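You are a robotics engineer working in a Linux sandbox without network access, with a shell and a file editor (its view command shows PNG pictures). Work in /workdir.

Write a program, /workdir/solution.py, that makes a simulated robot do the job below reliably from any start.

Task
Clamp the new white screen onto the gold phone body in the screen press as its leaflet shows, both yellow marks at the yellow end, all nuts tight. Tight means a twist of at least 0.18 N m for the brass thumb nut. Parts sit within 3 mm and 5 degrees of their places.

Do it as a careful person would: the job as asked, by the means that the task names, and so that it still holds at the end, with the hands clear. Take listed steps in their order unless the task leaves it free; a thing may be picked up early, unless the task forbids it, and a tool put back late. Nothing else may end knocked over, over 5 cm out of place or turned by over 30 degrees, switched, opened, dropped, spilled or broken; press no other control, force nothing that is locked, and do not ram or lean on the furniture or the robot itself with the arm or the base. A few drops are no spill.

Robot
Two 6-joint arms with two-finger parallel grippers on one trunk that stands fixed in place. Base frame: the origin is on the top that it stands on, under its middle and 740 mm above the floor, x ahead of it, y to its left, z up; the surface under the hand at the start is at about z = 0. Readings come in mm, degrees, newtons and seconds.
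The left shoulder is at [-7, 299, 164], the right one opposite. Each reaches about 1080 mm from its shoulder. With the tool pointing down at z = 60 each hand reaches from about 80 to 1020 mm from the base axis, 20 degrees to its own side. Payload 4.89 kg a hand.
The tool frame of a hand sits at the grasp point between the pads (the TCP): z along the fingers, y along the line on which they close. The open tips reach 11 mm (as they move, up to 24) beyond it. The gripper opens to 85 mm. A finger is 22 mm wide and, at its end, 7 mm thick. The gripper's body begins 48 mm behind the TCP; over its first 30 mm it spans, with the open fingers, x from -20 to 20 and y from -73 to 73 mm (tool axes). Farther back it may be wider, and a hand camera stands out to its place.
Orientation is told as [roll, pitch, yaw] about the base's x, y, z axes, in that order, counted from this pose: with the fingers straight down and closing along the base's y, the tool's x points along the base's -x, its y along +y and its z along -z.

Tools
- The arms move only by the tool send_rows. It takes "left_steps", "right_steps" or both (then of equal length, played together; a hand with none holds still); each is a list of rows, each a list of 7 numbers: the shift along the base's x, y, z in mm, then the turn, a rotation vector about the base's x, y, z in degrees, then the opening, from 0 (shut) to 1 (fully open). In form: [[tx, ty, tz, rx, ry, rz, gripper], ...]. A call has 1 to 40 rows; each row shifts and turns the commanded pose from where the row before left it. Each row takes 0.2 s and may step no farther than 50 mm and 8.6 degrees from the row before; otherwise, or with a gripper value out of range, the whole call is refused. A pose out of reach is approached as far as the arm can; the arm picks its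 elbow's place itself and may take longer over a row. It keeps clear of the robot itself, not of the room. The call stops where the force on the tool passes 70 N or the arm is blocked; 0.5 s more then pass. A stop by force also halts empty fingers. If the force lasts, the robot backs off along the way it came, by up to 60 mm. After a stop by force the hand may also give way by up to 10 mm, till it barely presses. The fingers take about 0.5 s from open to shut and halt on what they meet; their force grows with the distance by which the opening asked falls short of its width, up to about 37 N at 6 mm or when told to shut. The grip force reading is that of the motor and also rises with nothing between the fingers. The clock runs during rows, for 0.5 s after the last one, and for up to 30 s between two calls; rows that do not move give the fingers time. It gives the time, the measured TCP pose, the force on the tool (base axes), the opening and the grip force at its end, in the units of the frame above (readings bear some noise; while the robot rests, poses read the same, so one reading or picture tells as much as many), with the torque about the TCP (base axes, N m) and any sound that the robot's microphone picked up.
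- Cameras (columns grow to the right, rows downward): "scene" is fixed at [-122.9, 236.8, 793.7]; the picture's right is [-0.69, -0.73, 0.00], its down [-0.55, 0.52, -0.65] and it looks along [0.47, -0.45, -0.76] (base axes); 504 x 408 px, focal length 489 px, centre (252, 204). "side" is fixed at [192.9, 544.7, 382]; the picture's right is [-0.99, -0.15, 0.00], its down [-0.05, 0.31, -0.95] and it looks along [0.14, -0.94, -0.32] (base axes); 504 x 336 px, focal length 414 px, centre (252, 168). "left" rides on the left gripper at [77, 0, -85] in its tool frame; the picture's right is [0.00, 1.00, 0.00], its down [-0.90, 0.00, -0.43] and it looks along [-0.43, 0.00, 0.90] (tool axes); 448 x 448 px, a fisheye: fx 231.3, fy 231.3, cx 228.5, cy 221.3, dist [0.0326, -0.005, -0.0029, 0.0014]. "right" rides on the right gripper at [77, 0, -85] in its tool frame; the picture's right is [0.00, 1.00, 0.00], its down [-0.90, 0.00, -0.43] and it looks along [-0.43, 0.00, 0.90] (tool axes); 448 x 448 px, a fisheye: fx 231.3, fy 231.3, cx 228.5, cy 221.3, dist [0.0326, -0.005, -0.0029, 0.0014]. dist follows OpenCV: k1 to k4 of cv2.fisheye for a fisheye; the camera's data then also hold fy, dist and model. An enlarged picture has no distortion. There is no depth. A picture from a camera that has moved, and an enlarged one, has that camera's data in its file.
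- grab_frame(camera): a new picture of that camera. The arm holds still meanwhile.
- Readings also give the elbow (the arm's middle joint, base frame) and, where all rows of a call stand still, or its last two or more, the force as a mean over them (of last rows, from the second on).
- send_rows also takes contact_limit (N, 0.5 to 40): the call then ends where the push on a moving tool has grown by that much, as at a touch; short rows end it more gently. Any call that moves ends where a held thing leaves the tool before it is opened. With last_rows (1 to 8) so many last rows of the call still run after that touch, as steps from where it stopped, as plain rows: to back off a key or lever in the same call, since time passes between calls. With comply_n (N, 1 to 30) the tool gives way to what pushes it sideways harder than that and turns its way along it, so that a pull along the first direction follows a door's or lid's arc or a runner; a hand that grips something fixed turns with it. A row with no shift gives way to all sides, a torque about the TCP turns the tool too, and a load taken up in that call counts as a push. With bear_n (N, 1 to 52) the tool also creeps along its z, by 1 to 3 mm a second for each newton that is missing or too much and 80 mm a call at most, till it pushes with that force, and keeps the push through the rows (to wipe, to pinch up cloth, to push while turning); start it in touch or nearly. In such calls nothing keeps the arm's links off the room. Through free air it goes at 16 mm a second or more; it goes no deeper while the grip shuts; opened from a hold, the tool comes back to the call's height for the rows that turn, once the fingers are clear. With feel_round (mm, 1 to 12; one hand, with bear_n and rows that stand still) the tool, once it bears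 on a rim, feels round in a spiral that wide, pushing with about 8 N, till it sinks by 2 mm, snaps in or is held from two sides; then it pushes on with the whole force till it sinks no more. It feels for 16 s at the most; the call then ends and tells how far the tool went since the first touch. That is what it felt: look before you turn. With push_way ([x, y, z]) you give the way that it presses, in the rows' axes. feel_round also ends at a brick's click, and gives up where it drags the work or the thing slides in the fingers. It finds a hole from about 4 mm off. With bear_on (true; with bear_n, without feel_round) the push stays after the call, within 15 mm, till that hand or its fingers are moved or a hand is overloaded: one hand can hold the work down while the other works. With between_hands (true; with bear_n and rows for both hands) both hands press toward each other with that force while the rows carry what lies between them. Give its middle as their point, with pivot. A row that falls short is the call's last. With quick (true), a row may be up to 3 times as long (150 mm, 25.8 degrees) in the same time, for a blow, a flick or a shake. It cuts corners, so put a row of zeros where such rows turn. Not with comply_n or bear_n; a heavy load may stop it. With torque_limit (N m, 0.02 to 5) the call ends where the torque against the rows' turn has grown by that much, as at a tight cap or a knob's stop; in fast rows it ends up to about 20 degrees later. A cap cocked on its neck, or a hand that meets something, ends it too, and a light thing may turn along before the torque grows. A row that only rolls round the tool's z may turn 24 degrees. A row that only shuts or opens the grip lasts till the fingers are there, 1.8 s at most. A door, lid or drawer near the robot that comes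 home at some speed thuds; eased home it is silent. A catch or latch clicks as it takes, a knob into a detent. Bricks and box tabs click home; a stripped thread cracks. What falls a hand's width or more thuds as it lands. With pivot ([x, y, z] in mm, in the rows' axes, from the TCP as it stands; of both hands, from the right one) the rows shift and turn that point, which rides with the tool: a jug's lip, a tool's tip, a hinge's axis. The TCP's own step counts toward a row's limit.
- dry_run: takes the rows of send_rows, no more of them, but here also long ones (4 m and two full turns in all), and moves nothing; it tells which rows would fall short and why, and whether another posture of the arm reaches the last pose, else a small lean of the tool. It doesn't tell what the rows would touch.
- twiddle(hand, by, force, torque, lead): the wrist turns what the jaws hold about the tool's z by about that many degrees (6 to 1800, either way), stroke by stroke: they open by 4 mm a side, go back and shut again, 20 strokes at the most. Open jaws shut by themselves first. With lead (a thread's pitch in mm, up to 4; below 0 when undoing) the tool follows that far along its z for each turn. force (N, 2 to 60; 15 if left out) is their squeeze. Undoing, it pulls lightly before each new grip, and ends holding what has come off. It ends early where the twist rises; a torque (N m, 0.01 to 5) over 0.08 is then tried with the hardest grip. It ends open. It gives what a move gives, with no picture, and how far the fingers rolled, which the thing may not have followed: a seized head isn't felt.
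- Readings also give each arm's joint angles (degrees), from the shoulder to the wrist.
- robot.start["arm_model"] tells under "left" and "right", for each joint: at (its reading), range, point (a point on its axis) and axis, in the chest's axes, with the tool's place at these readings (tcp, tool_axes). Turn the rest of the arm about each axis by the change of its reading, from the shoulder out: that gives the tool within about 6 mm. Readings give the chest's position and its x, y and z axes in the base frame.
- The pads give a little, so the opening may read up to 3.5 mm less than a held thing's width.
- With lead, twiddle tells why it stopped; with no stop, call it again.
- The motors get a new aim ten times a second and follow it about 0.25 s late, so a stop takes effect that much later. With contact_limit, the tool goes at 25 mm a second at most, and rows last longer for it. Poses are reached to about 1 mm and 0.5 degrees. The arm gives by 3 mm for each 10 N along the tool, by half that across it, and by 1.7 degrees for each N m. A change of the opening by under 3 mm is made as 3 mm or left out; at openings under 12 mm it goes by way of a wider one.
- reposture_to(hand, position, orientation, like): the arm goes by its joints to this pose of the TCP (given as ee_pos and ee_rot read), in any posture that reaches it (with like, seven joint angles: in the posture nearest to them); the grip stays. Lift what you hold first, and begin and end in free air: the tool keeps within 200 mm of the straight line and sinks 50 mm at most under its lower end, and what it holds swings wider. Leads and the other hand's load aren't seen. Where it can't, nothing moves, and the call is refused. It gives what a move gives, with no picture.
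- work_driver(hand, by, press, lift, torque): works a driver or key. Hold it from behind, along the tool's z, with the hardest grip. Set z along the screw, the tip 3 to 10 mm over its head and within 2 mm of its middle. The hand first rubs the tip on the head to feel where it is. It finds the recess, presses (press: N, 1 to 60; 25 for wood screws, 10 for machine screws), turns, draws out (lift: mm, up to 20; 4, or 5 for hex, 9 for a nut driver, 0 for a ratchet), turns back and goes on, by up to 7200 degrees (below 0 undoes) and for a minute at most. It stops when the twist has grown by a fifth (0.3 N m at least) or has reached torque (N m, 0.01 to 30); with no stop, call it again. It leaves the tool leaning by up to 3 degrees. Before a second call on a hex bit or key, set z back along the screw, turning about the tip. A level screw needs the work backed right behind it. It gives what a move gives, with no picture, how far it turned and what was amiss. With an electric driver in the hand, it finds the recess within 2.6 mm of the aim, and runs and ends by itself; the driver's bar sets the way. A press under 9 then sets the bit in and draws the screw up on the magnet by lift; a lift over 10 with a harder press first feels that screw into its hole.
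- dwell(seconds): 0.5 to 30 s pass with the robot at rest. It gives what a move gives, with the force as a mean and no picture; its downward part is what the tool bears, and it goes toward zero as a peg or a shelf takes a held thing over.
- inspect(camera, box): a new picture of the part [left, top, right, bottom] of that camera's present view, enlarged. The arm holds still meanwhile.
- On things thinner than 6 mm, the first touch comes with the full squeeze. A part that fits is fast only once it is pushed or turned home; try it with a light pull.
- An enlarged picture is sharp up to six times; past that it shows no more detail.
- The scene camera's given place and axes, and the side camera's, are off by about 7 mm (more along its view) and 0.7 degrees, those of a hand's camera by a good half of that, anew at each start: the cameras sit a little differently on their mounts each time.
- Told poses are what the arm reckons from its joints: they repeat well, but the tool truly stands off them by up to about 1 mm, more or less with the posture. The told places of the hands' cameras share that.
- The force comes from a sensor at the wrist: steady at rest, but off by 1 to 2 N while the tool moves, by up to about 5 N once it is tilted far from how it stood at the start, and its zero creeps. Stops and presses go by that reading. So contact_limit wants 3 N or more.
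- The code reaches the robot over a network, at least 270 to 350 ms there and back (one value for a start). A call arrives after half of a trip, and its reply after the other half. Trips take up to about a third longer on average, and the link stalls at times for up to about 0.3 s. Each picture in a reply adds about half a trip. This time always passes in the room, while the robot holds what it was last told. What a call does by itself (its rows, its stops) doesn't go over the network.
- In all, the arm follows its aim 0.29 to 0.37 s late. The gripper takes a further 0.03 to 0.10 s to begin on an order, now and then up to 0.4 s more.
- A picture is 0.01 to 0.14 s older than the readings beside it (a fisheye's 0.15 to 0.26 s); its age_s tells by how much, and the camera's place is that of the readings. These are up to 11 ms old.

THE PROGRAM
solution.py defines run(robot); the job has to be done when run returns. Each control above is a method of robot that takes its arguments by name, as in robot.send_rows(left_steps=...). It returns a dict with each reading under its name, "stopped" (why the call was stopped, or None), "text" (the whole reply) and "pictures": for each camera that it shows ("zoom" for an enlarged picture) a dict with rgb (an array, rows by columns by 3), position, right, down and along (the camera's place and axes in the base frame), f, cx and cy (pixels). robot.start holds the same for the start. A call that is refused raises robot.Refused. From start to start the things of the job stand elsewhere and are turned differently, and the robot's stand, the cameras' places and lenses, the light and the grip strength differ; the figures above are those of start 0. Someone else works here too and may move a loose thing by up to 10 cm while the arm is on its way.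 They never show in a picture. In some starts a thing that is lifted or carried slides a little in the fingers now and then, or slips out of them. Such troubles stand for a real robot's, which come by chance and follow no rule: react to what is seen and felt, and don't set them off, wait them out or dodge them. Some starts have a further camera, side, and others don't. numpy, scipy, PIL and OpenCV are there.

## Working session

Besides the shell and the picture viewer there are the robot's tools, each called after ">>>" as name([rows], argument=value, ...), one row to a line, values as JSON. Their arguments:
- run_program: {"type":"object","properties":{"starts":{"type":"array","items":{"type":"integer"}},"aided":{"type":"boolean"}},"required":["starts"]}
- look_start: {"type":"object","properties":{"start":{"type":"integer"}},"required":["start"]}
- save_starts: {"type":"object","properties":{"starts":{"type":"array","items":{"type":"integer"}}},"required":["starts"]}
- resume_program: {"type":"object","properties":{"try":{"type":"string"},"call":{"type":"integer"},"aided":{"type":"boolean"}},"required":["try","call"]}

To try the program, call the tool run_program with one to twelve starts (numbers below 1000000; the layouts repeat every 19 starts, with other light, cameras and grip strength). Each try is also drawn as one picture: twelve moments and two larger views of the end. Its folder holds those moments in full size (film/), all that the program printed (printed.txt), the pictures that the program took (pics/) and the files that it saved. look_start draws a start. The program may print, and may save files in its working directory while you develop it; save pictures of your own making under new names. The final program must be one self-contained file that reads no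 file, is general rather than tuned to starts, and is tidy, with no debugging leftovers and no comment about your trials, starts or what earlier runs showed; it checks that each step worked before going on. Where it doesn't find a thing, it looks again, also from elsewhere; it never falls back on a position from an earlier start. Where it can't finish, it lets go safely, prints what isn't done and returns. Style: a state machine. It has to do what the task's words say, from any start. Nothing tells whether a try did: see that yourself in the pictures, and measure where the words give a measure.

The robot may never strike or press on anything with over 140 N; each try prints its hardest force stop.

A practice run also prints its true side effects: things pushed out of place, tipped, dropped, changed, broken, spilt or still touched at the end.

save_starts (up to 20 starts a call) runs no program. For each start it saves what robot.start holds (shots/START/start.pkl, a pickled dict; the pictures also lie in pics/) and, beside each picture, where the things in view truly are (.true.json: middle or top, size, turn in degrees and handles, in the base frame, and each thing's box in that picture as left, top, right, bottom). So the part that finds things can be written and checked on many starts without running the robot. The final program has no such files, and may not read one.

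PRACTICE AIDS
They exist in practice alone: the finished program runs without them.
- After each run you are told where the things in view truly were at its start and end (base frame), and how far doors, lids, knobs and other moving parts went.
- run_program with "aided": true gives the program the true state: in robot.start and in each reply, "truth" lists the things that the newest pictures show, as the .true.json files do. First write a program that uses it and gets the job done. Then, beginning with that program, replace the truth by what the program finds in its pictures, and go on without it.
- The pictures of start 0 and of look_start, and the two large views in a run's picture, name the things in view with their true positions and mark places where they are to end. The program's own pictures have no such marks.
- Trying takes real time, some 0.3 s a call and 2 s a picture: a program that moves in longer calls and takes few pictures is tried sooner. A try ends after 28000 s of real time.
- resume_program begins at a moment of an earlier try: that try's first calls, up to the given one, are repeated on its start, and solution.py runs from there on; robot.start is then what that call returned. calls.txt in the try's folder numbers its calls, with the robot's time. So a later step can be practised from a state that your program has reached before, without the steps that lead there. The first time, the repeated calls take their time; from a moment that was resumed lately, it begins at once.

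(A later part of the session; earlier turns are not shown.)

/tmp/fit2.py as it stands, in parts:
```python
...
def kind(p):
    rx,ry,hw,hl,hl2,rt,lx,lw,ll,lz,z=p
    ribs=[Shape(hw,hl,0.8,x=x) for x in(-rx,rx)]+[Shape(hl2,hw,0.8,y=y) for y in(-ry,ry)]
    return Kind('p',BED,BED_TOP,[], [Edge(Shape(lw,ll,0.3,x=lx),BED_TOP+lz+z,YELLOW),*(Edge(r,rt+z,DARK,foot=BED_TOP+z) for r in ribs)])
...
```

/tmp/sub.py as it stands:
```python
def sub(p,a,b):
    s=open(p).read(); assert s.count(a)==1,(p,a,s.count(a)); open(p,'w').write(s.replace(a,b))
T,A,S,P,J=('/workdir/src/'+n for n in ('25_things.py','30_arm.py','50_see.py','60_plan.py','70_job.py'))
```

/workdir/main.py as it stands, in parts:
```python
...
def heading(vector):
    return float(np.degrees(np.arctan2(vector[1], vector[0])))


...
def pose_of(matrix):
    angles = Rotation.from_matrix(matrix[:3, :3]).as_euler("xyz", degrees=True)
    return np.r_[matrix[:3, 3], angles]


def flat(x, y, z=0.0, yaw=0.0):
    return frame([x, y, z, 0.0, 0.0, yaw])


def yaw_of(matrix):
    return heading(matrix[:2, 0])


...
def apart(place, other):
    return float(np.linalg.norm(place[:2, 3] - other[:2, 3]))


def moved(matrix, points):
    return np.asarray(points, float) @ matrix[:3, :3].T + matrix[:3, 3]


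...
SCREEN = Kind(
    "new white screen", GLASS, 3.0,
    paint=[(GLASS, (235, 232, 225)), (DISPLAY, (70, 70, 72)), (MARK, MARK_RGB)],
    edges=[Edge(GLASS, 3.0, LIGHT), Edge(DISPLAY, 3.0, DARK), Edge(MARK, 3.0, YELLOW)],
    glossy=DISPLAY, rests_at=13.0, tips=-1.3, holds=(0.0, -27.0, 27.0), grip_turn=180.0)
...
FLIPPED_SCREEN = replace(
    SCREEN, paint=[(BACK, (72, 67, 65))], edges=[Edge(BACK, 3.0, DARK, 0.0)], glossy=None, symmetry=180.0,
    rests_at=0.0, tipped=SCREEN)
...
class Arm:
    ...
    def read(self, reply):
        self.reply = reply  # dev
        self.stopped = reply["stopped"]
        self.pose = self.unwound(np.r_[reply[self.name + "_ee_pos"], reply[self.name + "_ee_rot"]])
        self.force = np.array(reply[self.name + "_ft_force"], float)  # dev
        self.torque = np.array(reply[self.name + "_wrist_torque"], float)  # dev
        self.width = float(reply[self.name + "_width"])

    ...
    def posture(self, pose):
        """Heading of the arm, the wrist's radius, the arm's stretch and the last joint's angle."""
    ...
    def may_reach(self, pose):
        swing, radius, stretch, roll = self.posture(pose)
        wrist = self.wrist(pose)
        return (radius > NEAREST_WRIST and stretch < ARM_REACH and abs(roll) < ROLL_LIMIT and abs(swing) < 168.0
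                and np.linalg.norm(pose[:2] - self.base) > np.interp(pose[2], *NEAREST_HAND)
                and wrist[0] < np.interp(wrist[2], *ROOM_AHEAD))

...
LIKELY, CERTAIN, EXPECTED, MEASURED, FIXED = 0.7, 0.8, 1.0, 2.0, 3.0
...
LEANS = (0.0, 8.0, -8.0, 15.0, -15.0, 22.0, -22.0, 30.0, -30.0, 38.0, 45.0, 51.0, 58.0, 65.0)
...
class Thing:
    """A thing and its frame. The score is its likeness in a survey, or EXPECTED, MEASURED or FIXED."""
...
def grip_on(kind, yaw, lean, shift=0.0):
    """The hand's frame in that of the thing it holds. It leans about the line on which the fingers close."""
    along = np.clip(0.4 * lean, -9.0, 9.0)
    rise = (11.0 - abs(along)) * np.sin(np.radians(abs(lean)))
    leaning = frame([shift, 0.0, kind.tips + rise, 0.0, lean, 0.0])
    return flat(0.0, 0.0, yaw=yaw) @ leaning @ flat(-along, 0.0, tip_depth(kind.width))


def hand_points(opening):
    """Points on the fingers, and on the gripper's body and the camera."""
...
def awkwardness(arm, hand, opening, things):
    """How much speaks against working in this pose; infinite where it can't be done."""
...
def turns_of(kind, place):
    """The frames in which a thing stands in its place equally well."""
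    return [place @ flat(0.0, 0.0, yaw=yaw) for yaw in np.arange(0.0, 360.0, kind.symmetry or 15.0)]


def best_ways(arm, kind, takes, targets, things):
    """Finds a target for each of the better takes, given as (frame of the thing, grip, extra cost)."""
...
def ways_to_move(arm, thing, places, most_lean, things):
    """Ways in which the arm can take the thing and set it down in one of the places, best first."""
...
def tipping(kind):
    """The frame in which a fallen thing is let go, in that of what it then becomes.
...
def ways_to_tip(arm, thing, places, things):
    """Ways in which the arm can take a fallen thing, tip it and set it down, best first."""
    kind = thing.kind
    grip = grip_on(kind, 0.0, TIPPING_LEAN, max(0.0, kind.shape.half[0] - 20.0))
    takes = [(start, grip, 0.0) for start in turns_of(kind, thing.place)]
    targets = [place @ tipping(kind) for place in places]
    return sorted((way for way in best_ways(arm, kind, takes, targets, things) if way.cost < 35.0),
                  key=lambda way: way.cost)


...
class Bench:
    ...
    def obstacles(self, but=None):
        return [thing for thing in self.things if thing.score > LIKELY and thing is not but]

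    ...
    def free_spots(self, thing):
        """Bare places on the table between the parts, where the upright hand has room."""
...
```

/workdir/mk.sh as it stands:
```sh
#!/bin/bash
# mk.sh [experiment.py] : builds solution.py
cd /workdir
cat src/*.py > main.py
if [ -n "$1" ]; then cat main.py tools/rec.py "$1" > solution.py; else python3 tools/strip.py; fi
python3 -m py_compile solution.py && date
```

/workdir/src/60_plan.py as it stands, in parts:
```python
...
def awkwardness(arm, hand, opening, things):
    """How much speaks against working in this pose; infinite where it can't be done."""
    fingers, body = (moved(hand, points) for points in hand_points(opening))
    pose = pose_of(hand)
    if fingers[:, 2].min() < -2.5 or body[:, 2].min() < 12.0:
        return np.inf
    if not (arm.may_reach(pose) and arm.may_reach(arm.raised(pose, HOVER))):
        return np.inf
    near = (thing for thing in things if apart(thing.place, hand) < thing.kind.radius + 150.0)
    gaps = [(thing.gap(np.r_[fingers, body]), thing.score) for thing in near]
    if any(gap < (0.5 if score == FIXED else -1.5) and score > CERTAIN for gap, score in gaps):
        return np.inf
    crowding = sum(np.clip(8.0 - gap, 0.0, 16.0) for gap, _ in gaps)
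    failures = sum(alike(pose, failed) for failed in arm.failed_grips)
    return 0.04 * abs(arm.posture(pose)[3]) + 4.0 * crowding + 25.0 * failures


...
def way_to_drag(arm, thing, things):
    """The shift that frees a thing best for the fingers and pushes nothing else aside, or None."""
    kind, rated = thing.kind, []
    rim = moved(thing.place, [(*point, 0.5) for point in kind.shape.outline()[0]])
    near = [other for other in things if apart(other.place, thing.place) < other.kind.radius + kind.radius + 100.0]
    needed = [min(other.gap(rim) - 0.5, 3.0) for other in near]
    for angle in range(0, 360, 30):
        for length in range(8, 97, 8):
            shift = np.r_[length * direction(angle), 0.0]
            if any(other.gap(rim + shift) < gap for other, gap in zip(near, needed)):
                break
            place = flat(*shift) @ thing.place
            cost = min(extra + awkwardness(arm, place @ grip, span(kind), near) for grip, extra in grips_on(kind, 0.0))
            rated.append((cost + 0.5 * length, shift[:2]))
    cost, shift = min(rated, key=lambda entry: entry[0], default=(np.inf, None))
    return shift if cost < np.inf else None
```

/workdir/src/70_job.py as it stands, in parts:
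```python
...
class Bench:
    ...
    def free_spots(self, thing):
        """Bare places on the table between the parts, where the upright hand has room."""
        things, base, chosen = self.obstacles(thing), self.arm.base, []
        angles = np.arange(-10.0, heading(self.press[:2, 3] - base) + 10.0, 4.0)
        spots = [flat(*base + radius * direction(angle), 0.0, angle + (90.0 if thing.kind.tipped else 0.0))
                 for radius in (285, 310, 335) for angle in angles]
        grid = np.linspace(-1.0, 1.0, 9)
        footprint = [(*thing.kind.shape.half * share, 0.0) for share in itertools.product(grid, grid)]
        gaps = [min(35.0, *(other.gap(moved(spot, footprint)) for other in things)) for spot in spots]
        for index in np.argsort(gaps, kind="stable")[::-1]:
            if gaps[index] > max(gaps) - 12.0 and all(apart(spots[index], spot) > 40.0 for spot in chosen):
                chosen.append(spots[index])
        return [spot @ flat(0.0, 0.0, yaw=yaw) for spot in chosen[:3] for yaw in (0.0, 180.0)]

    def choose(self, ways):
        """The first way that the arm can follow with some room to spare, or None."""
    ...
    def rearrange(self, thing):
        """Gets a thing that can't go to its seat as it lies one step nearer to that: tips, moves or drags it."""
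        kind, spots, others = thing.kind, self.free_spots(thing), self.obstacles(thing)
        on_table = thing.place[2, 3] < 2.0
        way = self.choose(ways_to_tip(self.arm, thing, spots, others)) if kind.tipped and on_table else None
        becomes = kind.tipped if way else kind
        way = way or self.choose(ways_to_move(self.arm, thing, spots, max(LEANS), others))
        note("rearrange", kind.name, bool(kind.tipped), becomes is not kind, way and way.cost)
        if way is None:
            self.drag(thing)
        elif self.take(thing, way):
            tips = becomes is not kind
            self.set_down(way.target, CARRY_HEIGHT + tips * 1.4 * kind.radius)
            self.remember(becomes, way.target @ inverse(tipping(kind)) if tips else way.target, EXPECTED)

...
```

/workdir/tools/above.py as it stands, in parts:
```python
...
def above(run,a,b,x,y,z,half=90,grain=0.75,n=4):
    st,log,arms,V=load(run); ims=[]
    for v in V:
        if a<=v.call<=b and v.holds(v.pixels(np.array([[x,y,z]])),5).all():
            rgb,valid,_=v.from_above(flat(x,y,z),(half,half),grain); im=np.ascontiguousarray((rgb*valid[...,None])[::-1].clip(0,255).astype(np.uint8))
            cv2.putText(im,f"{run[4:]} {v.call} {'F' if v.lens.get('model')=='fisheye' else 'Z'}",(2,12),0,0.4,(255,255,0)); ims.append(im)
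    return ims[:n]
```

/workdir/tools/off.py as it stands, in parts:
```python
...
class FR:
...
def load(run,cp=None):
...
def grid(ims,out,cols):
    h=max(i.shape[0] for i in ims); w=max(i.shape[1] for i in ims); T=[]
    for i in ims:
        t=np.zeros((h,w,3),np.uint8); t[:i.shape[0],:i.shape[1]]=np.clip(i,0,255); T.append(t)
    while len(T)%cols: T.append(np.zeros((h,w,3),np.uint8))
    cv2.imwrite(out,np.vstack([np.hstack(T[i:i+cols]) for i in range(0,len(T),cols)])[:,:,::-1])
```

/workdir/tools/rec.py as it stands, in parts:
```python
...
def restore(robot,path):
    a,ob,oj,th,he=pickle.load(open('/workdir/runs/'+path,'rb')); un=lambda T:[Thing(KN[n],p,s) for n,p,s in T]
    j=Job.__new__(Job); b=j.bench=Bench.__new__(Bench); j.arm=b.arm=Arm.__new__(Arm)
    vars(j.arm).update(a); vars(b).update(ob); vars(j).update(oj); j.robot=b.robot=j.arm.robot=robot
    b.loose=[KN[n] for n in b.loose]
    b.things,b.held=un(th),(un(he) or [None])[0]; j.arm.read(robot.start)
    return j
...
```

>>> resume_program(try="038_start12", call=131, aided=true)

```text
start 12: the program ran to its end; ended at 4872 s after 2423 calls; force stops 0; side effects: none; picture: runs/040_start12/film.png
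truly, at the start (base frame, mm): gold phone body middle [198.0, -87.0, 4.0], turned -141.0 degrees; new white screen middle [176.0, -255.0, 15.0], turned -53.0 degrees; red pressure plate middle [205.0, -444.0, 17.0], turned -105.0 degrees; orange buffer middle [347.0, -463.0, 8.0], turned -11.0 degrees; orange buffer middle [451.0, -344.0, 8.0], turned 112.0 degrees; orange buffer middle [476.0, -415.0, 8.0], turned -18.0 degrees; orange buffer middle [294.0, -211.0, 8.0], turned -10.0 degrees; brass thumb nut middle [303.0, -335.0, 7.0], turned -108.0 degrees; brass thumb nut middle [336.0, -418.0, 7.0], turned -89.0 degrees; brass thumb nut middle [377.0, -297.0, 7.0], turned -168.0 degrees; brass thumb nut middle [415.0, -413.0, 7.0], turned -113.0 degrees; screen press leaflet middle [610.0, -186.0, 133.0], turned -89.0 degrees; folded orange t-shirt middle [270.0, -712.0, 29.0], turned -89.0 degrees; screen rest middle [176.0, -255.0, 7.0], turned -53.0 degrees; rear housing middle [356.0, 220.0, 14.0], turned -90.0 degrees; folded orange t-shirt middle [277.0, -709.0, 9.0], turned -91.0 degrees
truly, at the end (base frame, mm): gold phone body middle [356.0, -39.0, 18.0], turned -90.0 degrees; new white screen middle [205.0, -147.0, 2.0], turned 62.0 degrees; red pressure plate middle [205.0, -444.0, 17.0], turned -105.0 degrees; orange buffer middle [347.0, -463.0, 8.0], turned -11.0 degrees; orange buffer middle [451.0, -344.0, 8.0], turned 112.0 degrees; orange buffer middle [476.0, -415.0, 8.0], turned -18.0 degrees; orange buffer middle [294.0, -213.0, 8.0], turned -11.0 degrees; brass thumb nut middle [303.0, -335.0, 7.0], turned -108.0 degrees; brass thumb nut middle [336.0, -418.0, 7.0], turned -89.0 degrees; brass thumb nut middle [377.0, -297.0, 7.0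], turned -168.0 degrees; brass thumb nut middle [415.0, -413.0, 7.0], turned -113.0 degrees; screen rest middle [176.0, -255.0, 7.0], turned -53.0 degrees; bar phone leaflet middle [620.0, 365.0, 133.0], turned -90.0 degrees; steel inner frame middle [416.0, 345.0, 4.0], turned -90.0 degrees; number keypad middle [416.0, 505.0, 3.0], turned -90.0 degrees; call key strip middle [346.0, 505.0, 3.0], turned -90.0 degrees
('lay_screen', '038_start12/cp_131.pkl')
rearrange new white screen True False 5.16
rearrange new white screen True False 5.16
rearrange new white screen True False 5.14
lay screen: the new white screen can't be taken as it lies
rearrange new white screen True False 5.13
rearrange new white screen True False 5.16
rearrange new white screen True False 5.17
rearrange new white screen True False 5.15
rearrange new white screen True False 5.14
rearrange new white screen True False 5.17
rearrange new white screen True False 5.15
rearrange new white screen True False 5.16
lay screen: the new white screen can't be taken as it lies
Not done: lay screen, and the steps after it.
```

```bash
cd /workdir && sed -n 1,16p runs/040_start12/notes.txt | grep -v " look .* 0\.[0-5]" | cut -c1-150; echo "STATES=1; MOST_TROUBLES=3" >> /tmp/res.py; cat > /tmp/b.py <<'EOF'
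exec(open('/workdir/tools/off.py').read())
exec(open('/workdir/tools/rec.py').read().split('def watch')[0])
def job(run,cp):
    st,log=pickle.load(open(f'/workdir/runs/{run}/log.pkl','rb'))
    return restore(FR(st),f'{run}/cp_{cp}.pkl')
EOF
cat > /tmp/a.py <<'EOF'
exec(open('/tmp/b.py').read())
j=job('038_start12',131); b=j.bench; arm=j.arm
for P in (flat(329,-172,0,6),flat(205,-147,0,152)):
    th=Thing(FLIPPED_SCREEN,P,MEASURED); b.things=[t for t in b.things if t.kind.upright is not SCREEN]
    spots=b.free_spots(th); others=b.obstacles(th); print([pose_of(s)[[0,1,5]].round().tolist() for s in spots])
    grip=grip_on(FLIPPED_SCREEN,0,55,39.4)
    for s in turns_of(FLIPPED_SCREEN,P):
        h=s@grip; f,bd=(moved(h,p) for p in hand_points(65)); print('take',pose_of(h),np.round(arm.posture(pose_of(h))),f[:,2].min().round(1),bd[:,2].min().round(1),arm.may_reach(pose_of(h)),awkwardness(arm,h,65,others))
    for s in spots:
        h=s@tipping(FLIPPED_SCREEN)@grip; print('put',pose_of(h),np.round(arm.posture(pose_of(h))),arm.may_reach(pose_of(h)),awkwardness(arm,h,65,others))
EOF
python3 /tmp/a.py
```

```text
== lay_screen call 0 t 264.3
seen nut:0.92@415,-412 buffer:0.90@475,-414 nut:0.89@378,-297 buffer:0.89@348,-461 buffer:0.89@451,-345 nut:0.87@337,-417 nut:0.84@302,-333 buffer:0.8
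recognise new white screen True [0.71, 0.73] [328.75, -171.67, -0.0, 0.0, 0.0, -174.0]
  measured [329.34, -172.16, -0.61, 0.06, 0.18, -173.53] 0.97 0.97
rearrange new white screen True False 3.16
  take new white screen [330.1, -172.8, 20.9, 0.0, -0.1, 6.3] [-0.09, 0.12, -0.74, 0.0, 0.1, -0.35] w 55.1 26.1 [-0.3, -0.3, 3.2]
  staged [0.15, 0.43, -0.3, 0.1, 0.0, 0.25]
recognise new white screen True [0.79, 0.77] [205.07, -145.42, -8.21, 0.0, 0.0, 152.0]
  measured [205.0, -145.47, -0.86, -1.32, 0.41, 152.51] 1.0 1.0
rearrange new white screen True False 5.14
  take new white screen [205.3, -146.7, 20.7, 0.1, 0.0, -27.4] [-0.17, 0.19, -0.54, -0.1, 0.0, -0.18] w 55.1 26.5 [0.5, -0.8, 1.3]
[[206.0, -146.0, 152.0], [206.0, -146.0, -28.0]]
take [ 379.31 -166.71   19.16    0.     55.      6.  ] [ 15. 585. 517.  -5.] 0.1 21.1 False inf
take [ 278.69 -177.29   19.16    0.     55.   -174.  ] [ 48. 223. 135. 153.] 0.1 21.1 False inf
put [ 211.28 -149.34   89.53    0.    -63.    152.  ] [  6. 381. 328. 163.] True 6.523647760688534
put [ 199.8  -143.23   89.53    0.    -63.    -28.  ] [  77.  381.  280. -121.] True 4.8255902512175
[[206.0, -146.0, 152.0], [206.0, -146.0, -28.0]]
take [ 160.34 -123.25   19.16    0.     55.    152.  ] [ 81. 397. 285.  59.] 0.1 21.1 True 2.354277797473489
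take [ 249.66 -170.75   19.16    0.     55.    -28.  ] [  3. 397. 318. -19.] 0.1 21.1 True 0.7730487055955614
put [ 211.28 -149.34   89.53    0.    -63.    152.  ] [  6. 381. 328. 163.] True 6.523647760688534
put [ 199.8  -143.23   89.53    0.    -63.    -28.  ] [  77.  381.  280. -121.] True 4.8255902512175
```

```bash
cd /workdir && cat > /tmp/a.py <<'EOF'
import pickle,numpy as np
st,log=pickle.load(open('/workdir/runs/040_start12/log.pkl','rb'))
for i,(n,k,o) in enumerate(log[:70]):
    if n=='dry_run': print(i+1,np.round(np.array(k['right_steps'])[:,:6]).astype(int).tolist(),o['text'][:520],'\n')
EOF
python3 /tmp/a.py | cut -c1-1100
```

```text
19 [[15, -44, -195, 10, -18, -42], [0, 0, -96, 0, 0, 0], [0, 0, 96, 0, 0, 0], [-10, -9, 0, 0, 0, 0], [-55, 23, 0, 0, 0, -17], [-56, 12, 0, 0, 0, -17], [0, 0, -96, 0, 0, 0]] every row is in reach 

47 [[-22, -59, 0, 0, 0, 0], [10, -36, -49, -7, 5, -24], [0, -13, -49, -5, 7, -24], [9, 10, -49, -1, 9, -24], [33, 21, -49, 2, 9, -24], [43, 19, 0, 0, 0, 0], [0, 0, -96, 0, 0, 0], [0, 0, 96, 0, 0, 0], [-43, -19, 0, 0, 0, 0], [17, 44, 0, -11, -21, 0], [18, 19, 0, -11, -21, 0], [9, -2, 0, -11, -21, 0], [-9, -19, 0, -11, -21, 0], [-35, -30, 0, -11, -21, 0], [-4, 31, 0, 0, 0, 0], [0, 0, -25, 0, 0, 0]] right hand would fall short: row 15, 16 (row 15: the arm would meet the robot's body; short by 22.0 mm and 0.0 degrees; no clear posture reaches the last pose from here; it does with the tool turned by [-6.0, 3.0, -13.0] degrees about the base axes) 

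48 [[-22, -59, 0, 0, 0, 0], [-16, -32, -65, -12, 1, 27], [16, -5, -65, -11, -4, 27], [18, 39, -65, -8, -9, 27], [-8, 44, 0, 0, 0, 0], [0, 0, -96, 0, 0, 0], [0, 0, 96, 0, 0, 0], [9, -5, 0, 23, 19, -44], [9, -5, 0, 30, -3, -44], [9, -5, 0, 19, -23, -44], [9, -5, 0, -3, -30, -44], [0, 0, -25, 0, 0, 0]] right hand would fall short: row 5, 6, 7, 8, 9, 10, 11, 12 (row 5: the arm would meet the robot's body; short by 36.0 mm and 0.0 degrees; no clear posture reaches the last pose from here; it does with the tool turned by [-6.0, 3.0, -13.0] degrees about the base axes) 

49 [[14, -17, -98, 7, -7, -49], [14, -17, -98, -1, -10, -49], [0, 0, -96, 0, 0, 0], [0, 0, 96, 0, 0, 0], [3, -2, 0, 0, 0, -1], [0, 0, -96, 0, 0, 0]] every row is in reach 
```

```bash
cd /workdir && python3 - <<'EOF'
exec(open('/tmp/sub.py').read())
sub(P,'''    targets = [place @ tipping(kind) for place in places]
    return sorted((way for way in best_ways(arm, kind, takes, targets, things) if way.cost < 35.0),
                  key=lambda way: way.cost)
''','''    ways = [way for place in places for way in best_ways(arm, kind, takes, [place @ tipping(kind)], things)]
    return sorted((way for way in ways if way.cost < 35.0), key=lambda way: way.cost)
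''')
sub(J,'''            if gaps[index] > max(gaps) - 12.0 and all(apart(spots[index], spot) > 40.0 for spot in chosen):
                chosen.append(spots[index])
''','''            if gaps[index] > 0.5 * max(gaps) - 3.0 and all(apart(spots[index], spot) > 40.0 for spot in chosen):
                chosen.append(spots[index])
''')
sub(J,'''        way = way or self.choose(ways_to_move(self.arm, thing, spots, max(LEANS), others))
''','''        elsewhere = [spot for spot in spots if apart(spot, thing.place) > 25.0] or spots
        way = way or self.choose(ways_to_move(self.arm, thing, elsewhere, max(LEANS), others))
''')
EOF
sed -n '/def free_spots/,/def choose/p' src/70_job.py; ./mk.sh /tmp/res.py
```

```text
    def free_spots(self, thing):
        """Bare places on the table between the parts, where the upright hand has room."""
        things, base, chosen = self.obstacles(thing), self.arm.base, []
        angles = np.arange(-10.0, heading(self.press[:2, 3] - base) + 10.0, 4.0)
        spots = [flat(*base + radius * direction(angle), 0.0, angle + (90.0 if thing.kind.tipped else 0.0))
                 for radius in (285, 310, 335) for angle in angles]
        grid = np.linspace(-1.0, 1.0, 9)
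        footprint = [(*thing.kind.shape.half * share, 0.0) for share in itertools.product(grid, grid)]
        gaps = [min(35.0, *(other.gap(moved(spot, footprint)) for other in things)) for spot in spots]
        for index in np.argsort(gaps, kind="stable")[::-1]:
            if gaps[index] > 0.5 * max(gaps) - 3.0 and all(apart(spots[index], spot) > 40.0 for spot in chosen):
                chosen.append(spots[index])
        return [spot @ flat(0.0, 0.0, yaw=yaw) for spot in chosen[:3] for yaw in (0.0, 180.0)]

    def choose(self, ways):
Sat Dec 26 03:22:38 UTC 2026
```

>>> resume_program(try="038_start12", call=131, aided=true)

```text
start 12: the program ran to its end; ended at 490 s after 109 calls; force stops 0; side effects: none; picture: runs/041_start12/film.png
truly, at the start (base frame, mm): gold phone body middle [198.0, -87.0, 4.0], turned -141.0 degrees; new white screen middle [176.0, -255.0, 15.0], turned -53.0 degrees; red pressure plate middle [205.0, -444.0, 17.0], turned -105.0 degrees; orange buffer middle [347.0, -463.0, 8.0], turned -11.0 degrees; orange buffer middle [451.0, -344.0, 8.0], turned 112.0 degrees; orange buffer middle [476.0, -415.0, 8.0], turned -18.0 degrees; orange buffer middle [294.0, -211.0, 8.0], turned -10.0 degrees; brass thumb nut middle [303.0, -335.0, 7.0], turned -108.0 degrees; brass thumb nut middle [336.0, -418.0, 7.0], turned -89.0 degrees; brass thumb nut middle [377.0, -297.0, 7.0], turned -168.0 degrees; brass thumb nut middle [415.0, -413.0, 7.0], turned -113.0 degrees; screen press leaflet middle [610.0, -186.0, 133.0], turned -89.0 degrees; folded orange t-shirt middle [270.0, -712.0, 29.0], turned -89.0 degrees; screen rest middle [176.0, -255.0, 7.0], turned -53.0 degrees; rear housing middle [356.0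, 220.0, 14.0], turned -90.0 degrees; folded orange t-shirt middle [277.0, -709.0, 9.0], turned -91.0 degrees
truly, at the end (base frame, mm): gold phone body middle [356.0, -40.0, 18.0], turned -90.0 degrees; new white screen middle [356.0, -40.0, 22.0], turned -90.0 degrees; red pressure plate middle [205.0, -444.0, 17.0], turned -105.0 degrees; orange buffer middle [347.0, -463.0, 8.0], turned -11.0 degrees; orange buffer middle [451.0, -344.0, 8.0], turned 112.0 degrees; orange buffer middle [476.0, -415.0, 8.0], turned -18.0 degrees; orange buffer middle [294.0, -213.0, 8.0], turned -11.0 degrees; brass thumb nut middle [303.0, -335.0, 7.0], turned -108.0 degrees; brass thumb nut middle [336.0, -418.0, 7.0], turned -89.0 degrees; brass thumb nut middle [377.0, -297.0, 7.0], turned -168.0 degrees; brass thumb nut middle [415.0, -413.0, 7.0], turned -113.0 degrees; screen press leaflet middle [610.0, -186.0, 133.0], turned -89.0 degrees; rear housing middle [356.0, 220.0, 14.0], turned -90.0 degrees; bar phone leaflet middle [620.0, 365.0, 133.0], turned -90.0 degrees; steel inner frame middle [416.0, 345.0, 4.0], turned -90.0 degrees; number keypad middle [416.0, 505.0, 3.0], turned -90.0 degrees
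('lay_screen', '038_start12/cp_131.pkl')
rearrange new white screen True False 3.16
rearrange new white screen True True 7.3
ok
```

```bash
cd /workdir && sed -i 's/if gaps\[index\] > 0.5 \* max(gaps) - 3.0 and all(apart(spots\[index\], spot) > 40.0 for spot in chosen):/if gaps[index] >= min(max(gaps), max(gaps) \/ 2.0) and all(apart(spots[index], at) > 40.0 for at in chosen):/' src/70_job.py && ./mk.sh /tmp/res.py && grep -v " look .* 0\.[0-5]" runs/041_start12/notes.txt | cut -c1-150 | sed -n 8,30p
```

```text
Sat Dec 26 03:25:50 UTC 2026
recognise new white screen True [0.8, 0.79] [205.54, -146.29, -0.0, 0.0, 0.0, 152.0]
  measured [205.25, -146.16, -0.81, -1.14, -0.06, 151.77] 1.0 1.0
rearrange new white screen True True 7.3
  take new white screen [249.4, -169.9, 21.0, 0.2, 54.8, -28.1] [0.03, 0.02, -0.34, -0.2, 0.2, -0.27] w 55.1 32.0 [0.1, 0.1, 2.0]
  staged [-1.22, -1.03, 0.15, -0.07, -0.2, 0.06]
recognise new white screen False [0.92, 0.93] [207.48, -149.02, 0.0, 0.0, 0.0, -28.0]
  measured [207.98, -148.71, -2.4, 0.7, 0.38, -27.94] 1.0 1.0
  take new white screen [208.3, -149.3, 20.6, 0.1, -0.1, -28.2] [-0.31, 0.03, -0.44, -0.1, 0.1, 0.23] w 55.1 32.7 [-1.0, -0.7, 4.6]
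  screen at [0.05, -0.19, 2.48, -0.22, 0.08, 0.21] [-0.5, -0.3, 0.8]
ok
```

>>> resume_program(try="038_start14", call=118, aided=true)

```text
start 14: the program ran to its end; ended at 706 s after 163 calls; force stops 0; side effects: none; picture: runs/042_start14/film.png
truly, at the start (base frame, mm): gold phone body middle [200.0, -13.0, 4.0], turned -120.0 degrees; new white screen middle [303.0, -222.0, 15.0], turned -89.0 degrees; red pressure plate middle [104.0, -185.0, 17.0], turned 9.0 degrees; orange buffer middle [284.0, -126.0, 8.0], turned -12.0 degrees; orange buffer middle [561.0, -372.0, 8.0], turned -146.0 degrees; orange buffer middle [340.0, -104.0, 8.0], turned -50.0 degrees; orange buffer middle [226.0, -288.0, 8.0], turned -62.0 degrees; brass thumb nut middle [398.0, -237.0, 7.0], turned 85.0 degrees; brass thumb nut middle [351.0, -367.0, 7.0], turned -98.0 degrees; brass thumb nut middle [373.0, -303.0, 7.0], turned 92.0 degrees; brass thumb nut middle [444.0, -328.0, 7.0], turned 59.0 degrees; screen press leaflet middle [569.0, -69.0, 133.0], turned -81.0 degrees; folded orange t-shirt middle [270.0, -662.0, 29.0], turned -89.0 degrees; screen rest middle [303.0, -222.0, 7.0], turned -89.0 degrees; folded orange t-shirt middle [277.0, -659.0, 9.0], turned -91.0 degrees
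truly, at the end (base frame, mm): gold phone body middle [356.0, 10.0, 18.0], turned -90.0 degrees; new white screen middle [340.0, -471.0, 21.0], turned -10.0 degrees; red pressure plate middle [104.0, -185.0, 17.0], turned 9.0 degrees; orange buffer middle [286.0, -135.0, 8.0], turned -11.0 degrees; orange buffer middle [561.0, -372.0, 8.0], turned -146.0 degrees; orange buffer middle [341.0, -114.0, 8.0], turned -52.0 degrees; orange buffer middle [226.0, -288.0, 8.0], turned -62.0 degrees; brass thumb nut middle [398.0, -237.0, 7.0], turned 85.0 degrees; brass thumb nut middle [351.0, -367.0, 7.0], turned -98.0 degrees; brass thumb nut middle [373.0, -303.0, 7.0], turned 92.0 degrees; brass thumb nut middle [444.0, -328.0, 7.0], turned 59.0 degrees; screen rest middle [303.0, -222.0, 7.0], turned -89.0 degrees; bar phone leaflet middle [620.0, 415.0, 133.0], turned -90.0 degrees; steel inner frame middle [416.0, 395.0, 4.0], turned -90.0 degrees; new display middle [281.0, 410.0, 3.0], turned -90.0 degrees; number keypad middle [416.0, 555.0, 3.0], turned -90.0 degrees
('lay_screen', '038_start14/cp_118.pkl')
rearrange new white screen True False 56.82
lay screen: the fingers met something on their way down
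rearrange new white screen True False 63.75
lay screen: no new white screen is to be seen
Not done: lay screen, and the steps after it.
```

>>> resume_program(try="038_start10", call=172, aided=true)

```text
start 10: the program ran to its end; ended at 609 s after 120 calls; force stops 0; side effects: none; picture: runs/043_start10/film.png
truly, at the start (base frame, mm): gold phone body middle [150.0, -98.0, 4.0], turned -67.0 degrees; new white screen middle [189.0, -213.0, 15.0], turned -81.0 degrees; red pressure plate middle [451.0, -220.0, 17.0], turned 0.0 degrees; orange buffer middle [399.0, -114.0, 8.0], turned 122.0 degrees; orange buffer middle [486.0, -396.0, 8.0], turned -135.0 degrees; orange buffer middle [463.0, -121.0, 8.0], turned -90.0 degrees; orange buffer middle [305.0, -427.0, 8.0], turned -55.0 degrees; brass thumb nut middle [288.0, -261.0, 7.0], turned -104.0 degrees; brass thumb nut middle [368.0, -339.0, 7.0], turned -150.0 degrees; brass thumb nut middle [323.0, -213.0, 7.0], turned 80.0 degrees; brass thumb nut middle [434.0, -369.0, 7.0], turned 86.0 degrees; screen press leaflet middle [619.0, -195.0, 133.0], turned -90.0 degrees; folded orange t-shirt middle [270.0, -712.0, 29.0], turned -89.0 degrees; folded orange t-shirt middle [277.0, -709.0, 9.0], turned -91.0 degrees
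truly, at the end (base frame, mm): gold phone body middle [356.0, -40.0, 18.0], turned -90.0 degrees; new white screen middle [356.0, -40.0, 22.0], turned -90.0 degrees; red pressure plate middle [357.0, -40.0, 40.0], turned 90.0 degrees; orange buffer middle [399.0, -114.0, 8.0], turned 122.0 degrees; orange buffer middle [486.0, -396.0, 8.0], turned -135.0 degrees; orange buffer middle [463.0, -121.0, 8.0], turned -90.0 degrees; orange buffer middle [305.0, -427.0, 8.0], turned -55.0 degrees; brass thumb nut middle [288.0, -261.0, 7.0], turned -104.0 degrees; brass thumb nut middle [368.0, -339.0, 7.0], turned -150.0 degrees; brass thumb nut middle [321.0, -220.0, 7.0], turned 87.0 degrees; brass thumb nut middle [434.0, -369.0, 7.0], turned 86.0 degrees; rear housing middle [356.0, 220.0, 14.0], turned -90.0 degrees; screen press leaflet middle [619.0, -195.0, 133.0], turned -90.0 degrees; screen rest middle [189.0, -213.0, 7.0], turned -81.0 degrees; bar phone leaflet middle [620.0, 365.0, 133.0], turned -90.0 degrees; steel inner frame middle [416.0, 345.0, 4.0], turned -90.0 degrees
('lay_plate', '038_start10/cp_172.pkl')
lay plate: the fingers met something on their way down
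ok
```

>>> resume_program(try="038_start18", call=132, aided=true)

```text
start 18: the program ran to its end; ended at 397 s after 43 calls; force stops 0; side effects: none; picture: runs/044_start18/film.png
truly, at the start (base frame, mm): gold phone body middle [217.0, -165.0, 4.0], turned 85.0 degrees; new white screen middle [268.0, -282.0, 15.0], turned -76.0 degrees; red pressure plate middle [434.0, -217.0, 17.0], turned 4.0 degrees; orange buffer middle [498.0, -496.0, 8.0], turned -65.0 degrees; orange buffer middle [153.0, -273.0, 8.0], turned 36.0 degrees; orange buffer middle [137.0, -341.0, 8.0], turned -43.0 degrees; orange buffer middle [416.0, -367.0, 8.0], turned -18.0 degrees; brass thumb nut middle [408.0, -417.0, 7.0], turned -86.0 degrees; brass thumb nut middle [368.0, -346.0, 7.0], turned 180.0 degrees; brass thumb nut middle [344.0, -420.0, 7.0], turned 94.0 degrees; brass thumb nut middle [272.0, -419.0, 7.0], turned 169.0 degrees; folded orange t-shirt middle [270.0, -712.0, 29.0], turned -89.0 degrees; screen press leaflet middle [619.0, -195.0, 133.0], turned -90.0 degrees; folded orange t-shirt middle [277.0, -709.0, 9.0], turned -91.0 degrees; rear housing middle [356.0, 220.0, 14.0], turned -90.0 degrees; screen rest middle [268.0, -282.0, 7.0], turned -76.0 degrees
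truly, at the end (base frame, mm): gold phone body middle [356.0, -40.0, 18.0], turned -90.0 degrees; new white screen middle [330.0, -125.0, 9.0], turned -90.0 degrees; red pressure plate middle [434.0, -217.0, 17.0], turned 4.0 degrees; orange buffer middle [498.0, -496.0, 8.0], turned -65.0 degrees; orange buffer middle [153.0, -273.0, 8.0], turned 36.0 degrees; orange buffer middle [137.0, -341.0, 8.0], turned -43.0 degrees; orange buffer middle [416.0, -367.0, 8.0], turned -18.0 degrees; brass thumb nut middle [408.0, -417.0, 7.0], turned -86.0 degrees; brass thumb nut middle [368.0, -346.0, 7.0], turned 180.0 degrees; brass thumb nut middle [344.0, -420.0, 7.0], turned 94.0 degrees; brass thumb nut middle [272.0, -419.0, 7.0], turned 169.0 degrees; screen rest middle [268.0, -282.0, 7.0], turned -76.0 degrees; bar phone leaflet middle [620.0, 365.0, 133.0], turned -90.0 degrees; steel inner frame middle [416.0, 345.0, 4.0], turned -90.0 degrees; number keypad middle [416.0, 505.0, 3.0], turned -90.0 degrees; call key strip middle [346.0, 505.0, 3.0], turned -90.0 degrees
('lay_screen', '038_start18/cp_132.pkl')
rearrange new white screen False False None
drag None
lay screen: the new white screen lies where the fingers have no room
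rearrange new white screen False False None
drag None
lay screen: the new white screen lies where the fingers have no room
Not done: lay screen, and the steps after it.
```

```bash
cd /workdir && grep -v " look .* 0\.[0-5]" runs/042_start14/notes.txt | cut -c1-150 | grep -v "^seen" | sed -n 1,26p; grep -v " look .* 0\.[0-5]" runs/043_start10/notes.txt | grep -E "take|lay plate|measured.* (0\.[6-9][0-9]*|1\.0)$|look" | cut -c1-150; cat > /tmp/a.py <<'EOF'
exec(open('/workdir/tools/off.py').read())
st,log,arms,V=load('042_start14')
Z=[v for v in V if v.lens.get('model')!='fisheye' and v.hand[2,3]<250 and v.call>8]+[v for v in V if v.lens.get('model')=='fisheye'][-10:]
ims=[]
for v in Z:
    i=cv2.resize(v.rgb,(300,300)); cv2.putText(i,f'{v.call}',(4,14),0,0.5,(255,255,0)); ims.append(i)
print([v.call for v in Z])
keep=[i for i,v in enumerate(Z) if not (v.lens.get('model')!='fisheye' and abs(v.hand[2,3]-100)<1)]
grid([ims[i] for i in keep][:5],'/tmp/m.png',5)
EOF
python3 /tmp/a.py
```

```text
== lay_screen call 0 t 256.8
  look new white screen False [-0.65, -2.07, 5.11, 8.54, -0.36, -0.03] 0.62
  look new white screen False [-0.46, 0.67, 8.74, -6.37, 1.6, -0.02] 0.61
recognise new white screen True [0.68, 0.63] [311.79, -99.38, 10.58, 0.0, 0.0, 180.0]
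  measured [310.52, -100.31, 11.53, 15.08, 5.49, -177.48] 0.88 0.92
rearrange new white screen True False 56.82
lay screen: the fingers met something on their way down
== lay_screen call 54 t 402.6
  look new white screen False [-0.61, -2.07, 4.92, 8.33, -0.33, -0.09] 0.61
  look new white screen False [-0.89, 1.02, 8.67, -6.61, 1.56, -0.04] 0.62
  look new white screen False [-0.89, -1.94, 3.59, 12.85, -0.09, -0.05] 0.69
recognise new white screen True [0.66, 0.64] [311.78, -99.42, 10.68, 0.0, 0.0, 180.0]
  measured [310.71, -100.39, 9.97, 14.73, 5.3, -177.44] 0.9 0.93
rearrange new white screen True False 63.75
  take new white screen [334.5, -94.3, 35.2, -14.8, 10.0, -1.3] [0.31, 0.21, -1.88, -0.11, -0.17, -0.04] w 55.2 18.7 [-2.0, -0.5, 0.1]
  staged [-0.16, -1.32, 22.49, 0.28, -0.05, 0.22]
examine: nothing new white screen 1.0 [340.67, -469.49, 0.0, 0.0, 0.0, 80.0]
recognise new white screen False [0.48, 0.46] [354.48, 9.08, 20.3, 0.0, 0.0, 0.2]
  measured [353.61, 7.37, 24.21, 9.04, -0.28, 0.09] 0.72 0.76
recognise new white screen False [0.49, 0.45] [364.62, 20.28, -32.05, 4.8, -21.5, -6.72]
recognise new white screen False [0.5, 0.47] [354.57, 12.21, 11.36, 17.75, -12.97, -2.7]
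  measured [353.61, 7.37, 24.2, 9.05, -0.28, 0.09] 0.73 0.76
recognise new white screen False [0.48, 0.48] [449.27, -228.35, 5.6, 0.0, 0.0, -170.0]
  measured [450.96, -234.17, 10.1, 10.73, -4.31, -175.04] 0.16 0.19
recognise new white screen False [0.48, 0.49] [446.87, -236.14, 20.34, 21.75, 3.36, -178.35]
  measured [446.12, -238.45, 32.76, 17.95, -8.08, -178.93] 0.13 0.19
  measured [289.35, -133.5, 26.28, -28.51, -0.01, 157.06] 0.84 0.93
  measured [289.35, -133.5, 26.28, -28.51, -0.01, 157.06] 0.84 0.93
lay plate: the fingers met something on their way down
  measured [289.62, -133.81, 26.59, -28.8, 0.04, 157.07] 0.86 0.95
  measured [289.63, -133.8, 26.59, -28.78, 0.04, 157.07] 0.86 0.95
  take red pressure plate [281.9, -149.5, 58.1, 7.7, -20.4, 51.8] [0.13, -0.83, -0.03, 0.06, -0.09, -0.56] w 28.1 21.8 [-2.5, -0.9, 3.6]
[48, 56, 58, 60, 94, 125, 127, 129, 131, 133, 135, 141, 143, 145, 147]
```

View /tmp/m.png

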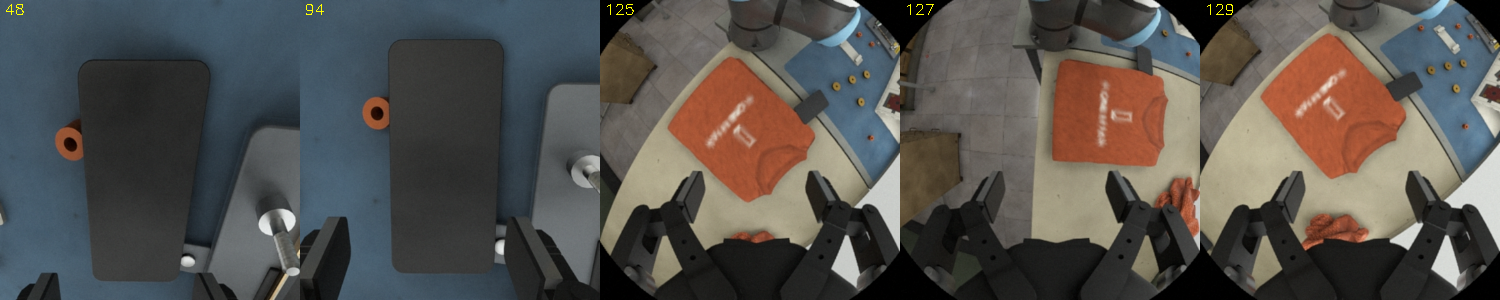

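```bash
cd /workdir && python3 - <<'EOF'
exec(open('/tmp/sub.py').read())
sub(J,'angles = np.arange(-10.0, heading(','angles = np.arange(0.2 * thing.kind.radius - 12.0, heading(')
sub(P,'''            place = flat(*shift) @ thing.place
''','''            place = flat(*thing.place[:2, 3] + shift[:2], 0.0, yaw_of(thing.place))
''')
sub(P,'''    return 0.04 * abs(arm.posture(pose)[3]) + 4.0 * crowding + 25.0 * failures
''','''    return 0.04 * abs(arm.posture(pose)[3]) + 80.0 * abs(hand[2, 1]) + 4.0 * crowding + 25.0 * failures
''')
EOF
sed -n '/^def way_to_drag/,$p' src/60_plan.py; ./mk.sh /tmp/res.py
```

```text
def way_to_drag(arm, thing, things):
    """The shift that frees a thing best for the fingers and pushes nothing else aside, or None."""
    kind, rated = thing.kind, []
    rim = moved(thing.place, [(*point, 0.5) for point in kind.shape.outline()[0]])
    near = [other for other in things if apart(other.place, thing.place) < other.kind.radius + kind.radius + 100.0]
    needed = [min(other.gap(rim) - 0.5, 3.0) for other in near]
    for angle in range(0, 360, 30):
        for length in range(8, 97, 8):
            shift = np.r_[length * direction(angle), 0.0]
            if any(other.gap(rim + shift) < gap for other, gap in zip(near, needed)):
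                break
            place = flat(*thing.place[:2, 3] + shift[:2], 0.0, yaw_of(thing.place))
            cost = min(extra + awkwardness(arm, place @ grip, span(kind), near) for grip, extra in grips_on(kind, 0.0))
            rated.append((cost + 0.5 * length, shift[:2]))
    cost, shift = min(rated, key=lambda entry: entry[0], default=(np.inf, None))
    return shift if cost < np.inf else None
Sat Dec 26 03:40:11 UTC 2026
```

>>> resume_program(try="038_start14", call=118, aided=true)

```text
start 14: the program ran to its end; ended at 528 s after 101 calls; force stops 0; side effects: none; picture: runs/045_start14/film.png
truly, at the start (base frame, mm): gold phone body middle [200.0, -13.0, 4.0], turned -120.0 degrees; new white screen middle [303.0, -222.0, 15.0], turned -89.0 degrees; red pressure plate middle [104.0, -185.0, 17.0], turned 9.0 degrees; orange buffer middle [284.0, -126.0, 8.0], turned -12.0 degrees; orange buffer middle [561.0, -372.0, 8.0], turned -146.0 degrees; orange buffer middle [340.0, -104.0, 8.0], turned -50.0 degrees; orange buffer middle [226.0, -288.0, 8.0], turned -62.0 degrees; brass thumb nut middle [398.0, -237.0, 7.0], turned 85.0 degrees; brass thumb nut middle [351.0, -367.0, 7.0], turned -98.0 degrees; brass thumb nut middle [373.0, -303.0, 7.0], turned 92.0 degrees; brass thumb nut middle [444.0, -328.0, 7.0], turned 59.0 degrees; screen press leaflet middle [569.0, -69.0, 133.0], turned -81.0 degrees; folded orange t-shirt middle [270.0, -662.0, 29.0], turned -89.0 degrees; screen rest middle [303.0, -222.0, 7.0], turned -89.0 degrees; folded orange t-shirt middle [277.0, -659.0, 9.0], turned -91.0 degrees
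truly, at the end (base frame, mm): gold phone body middle [356.0, 10.0, 18.0], turned -90.0 degrees; new white screen middle [311.0, -100.0, 13.0], turned 91.0 degrees; red pressure plate middle [104.0, -185.0, 17.0], turned 9.0 degrees; orange buffer middle [286.0, -135.0, 8.0], turned -11.0 degrees; orange buffer middle [561.0, -372.0, 8.0], turned -146.0 degrees; orange buffer middle [226.0, -288.0, 8.0], turned -62.0 degrees; brass thumb nut middle [398.0, -237.0, 7.0], turned 85.0 degrees; brass thumb nut middle [351.0, -367.0, 7.0], turned -98.0 degrees; brass thumb nut middle [373.0, -303.0, 7.0], turned 92.0 degrees; brass thumb nut middle [444.0, -328.0, 7.0], turned 59.0 degrees; screen rest middle [303.0, -222.0, 7.0], turned -89.0 degrees; screen press leaflet middle [569.0, -69.0, 133.0], turned -81.0 degrees; bar phone leaflet middle [620.0, 415.0, 133.0], turned -90.0 degrees; steel inner frame middle [416.0, 395.0, 4.0], turned -90.0 degrees; new display middle [281.0, 410.0, 3.0], turned -90.0 degrees; number keypad middle [416.0, 555.0, 3.0], turned -90.0 degrees
('lay_screen', '042_start14/cp_0.pkl')
rearrange new white screen True False 72.69
lay screen: the fingers met something on their way down
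rearrange new white screen True False 74.83
lay screen: the fingers met something on their way down
Not done: lay screen, and the steps after it.
```

>>> resume_program(try="038_start18", call=132, aided=true)

```text
start 18: the program ran to its end; ended at 439 s after 70 calls; force stops 0; side effects: none; picture: runs/046_start18/film.png
truly, at the start (base frame, mm): gold phone body middle [217.0, -165.0, 4.0], turned 85.0 degrees; new white screen middle [268.0, -282.0, 15.0], turned -76.0 degrees; red pressure plate middle [434.0, -217.0, 17.0], turned 4.0 degrees; orange buffer middle [498.0, -496.0, 8.0], turned -65.0 degrees; orange buffer middle [153.0, -273.0, 8.0], turned 36.0 degrees; orange buffer middle [137.0, -341.0, 8.0], turned -43.0 degrees; orange buffer middle [416.0, -367.0, 8.0], turned -18.0 degrees; brass thumb nut middle [408.0, -417.0, 7.0], turned -86.0 degrees; brass thumb nut middle [368.0, -346.0, 7.0], turned 180.0 degrees; brass thumb nut middle [344.0, -420.0, 7.0], turned 94.0 degrees; brass thumb nut middle [272.0, -419.0, 7.0], turned 169.0 degrees; folded orange t-shirt middle [270.0, -712.0, 29.0], turned -89.0 degrees; screen press leaflet middle [619.0, -195.0, 133.0], turned -90.0 degrees; folded orange t-shirt middle [277.0, -709.0, 9.0], turned -91.0 degrees; rear housing middle [356.0, 220.0, 14.0], turned -90.0 degrees; screen rest middle [268.0, -282.0, 7.0], turned -76.0 degrees
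truly, at the end (base frame, mm): gold phone body middle [357.0, -40.0, 18.0], turned -90.0 degrees; new white screen middle [356.0, -40.0, 22.0], turned -90.0 degrees; red pressure plate middle [432.0, -218.0, 17.0], turned 6.0 degrees; orange buffer middle [498.0, -496.0, 8.0], turned -65.0 degrees; orange buffer middle [153.0, -273.0, 8.0], turned 36.0 degrees; orange buffer middle [137.0, -341.0, 8.0], turned -43.0 degrees; orange buffer middle [416.0, -367.0, 8.0], turned -18.0 degrees; brass thumb nut middle [408.0, -417.0, 7.0], turned -86.0 degrees; brass thumb nut middle [368.0, -346.0, 7.0], turned 180.0 degrees; brass thumb nut middle [344.0, -420.0, 7.0], turned 94.0 degrees; brass thumb nut middle [272.0, -419.0, 7.0], turned 169.0 degrees; rear housing middle [356.0, 220.0, 14.0], turned -90.0 degrees; screen press leaflet middle [619.0, -195.0, 133.0], turned -90.0 degrees; bar phone leaflet middle [620.0, 365.0, 133.0], turned -90.0 degrees; screen rest middle [268.0, -282.0, 7.0], turned -76.0 degrees; steel inner frame middle [416.0, 345.0, 4.0], turned -90.0 degrees
('lay_screen', '038_start18/cp_132.pkl')
rearrange new white screen False False None
drag [-55.43, -32.0]
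ok
```

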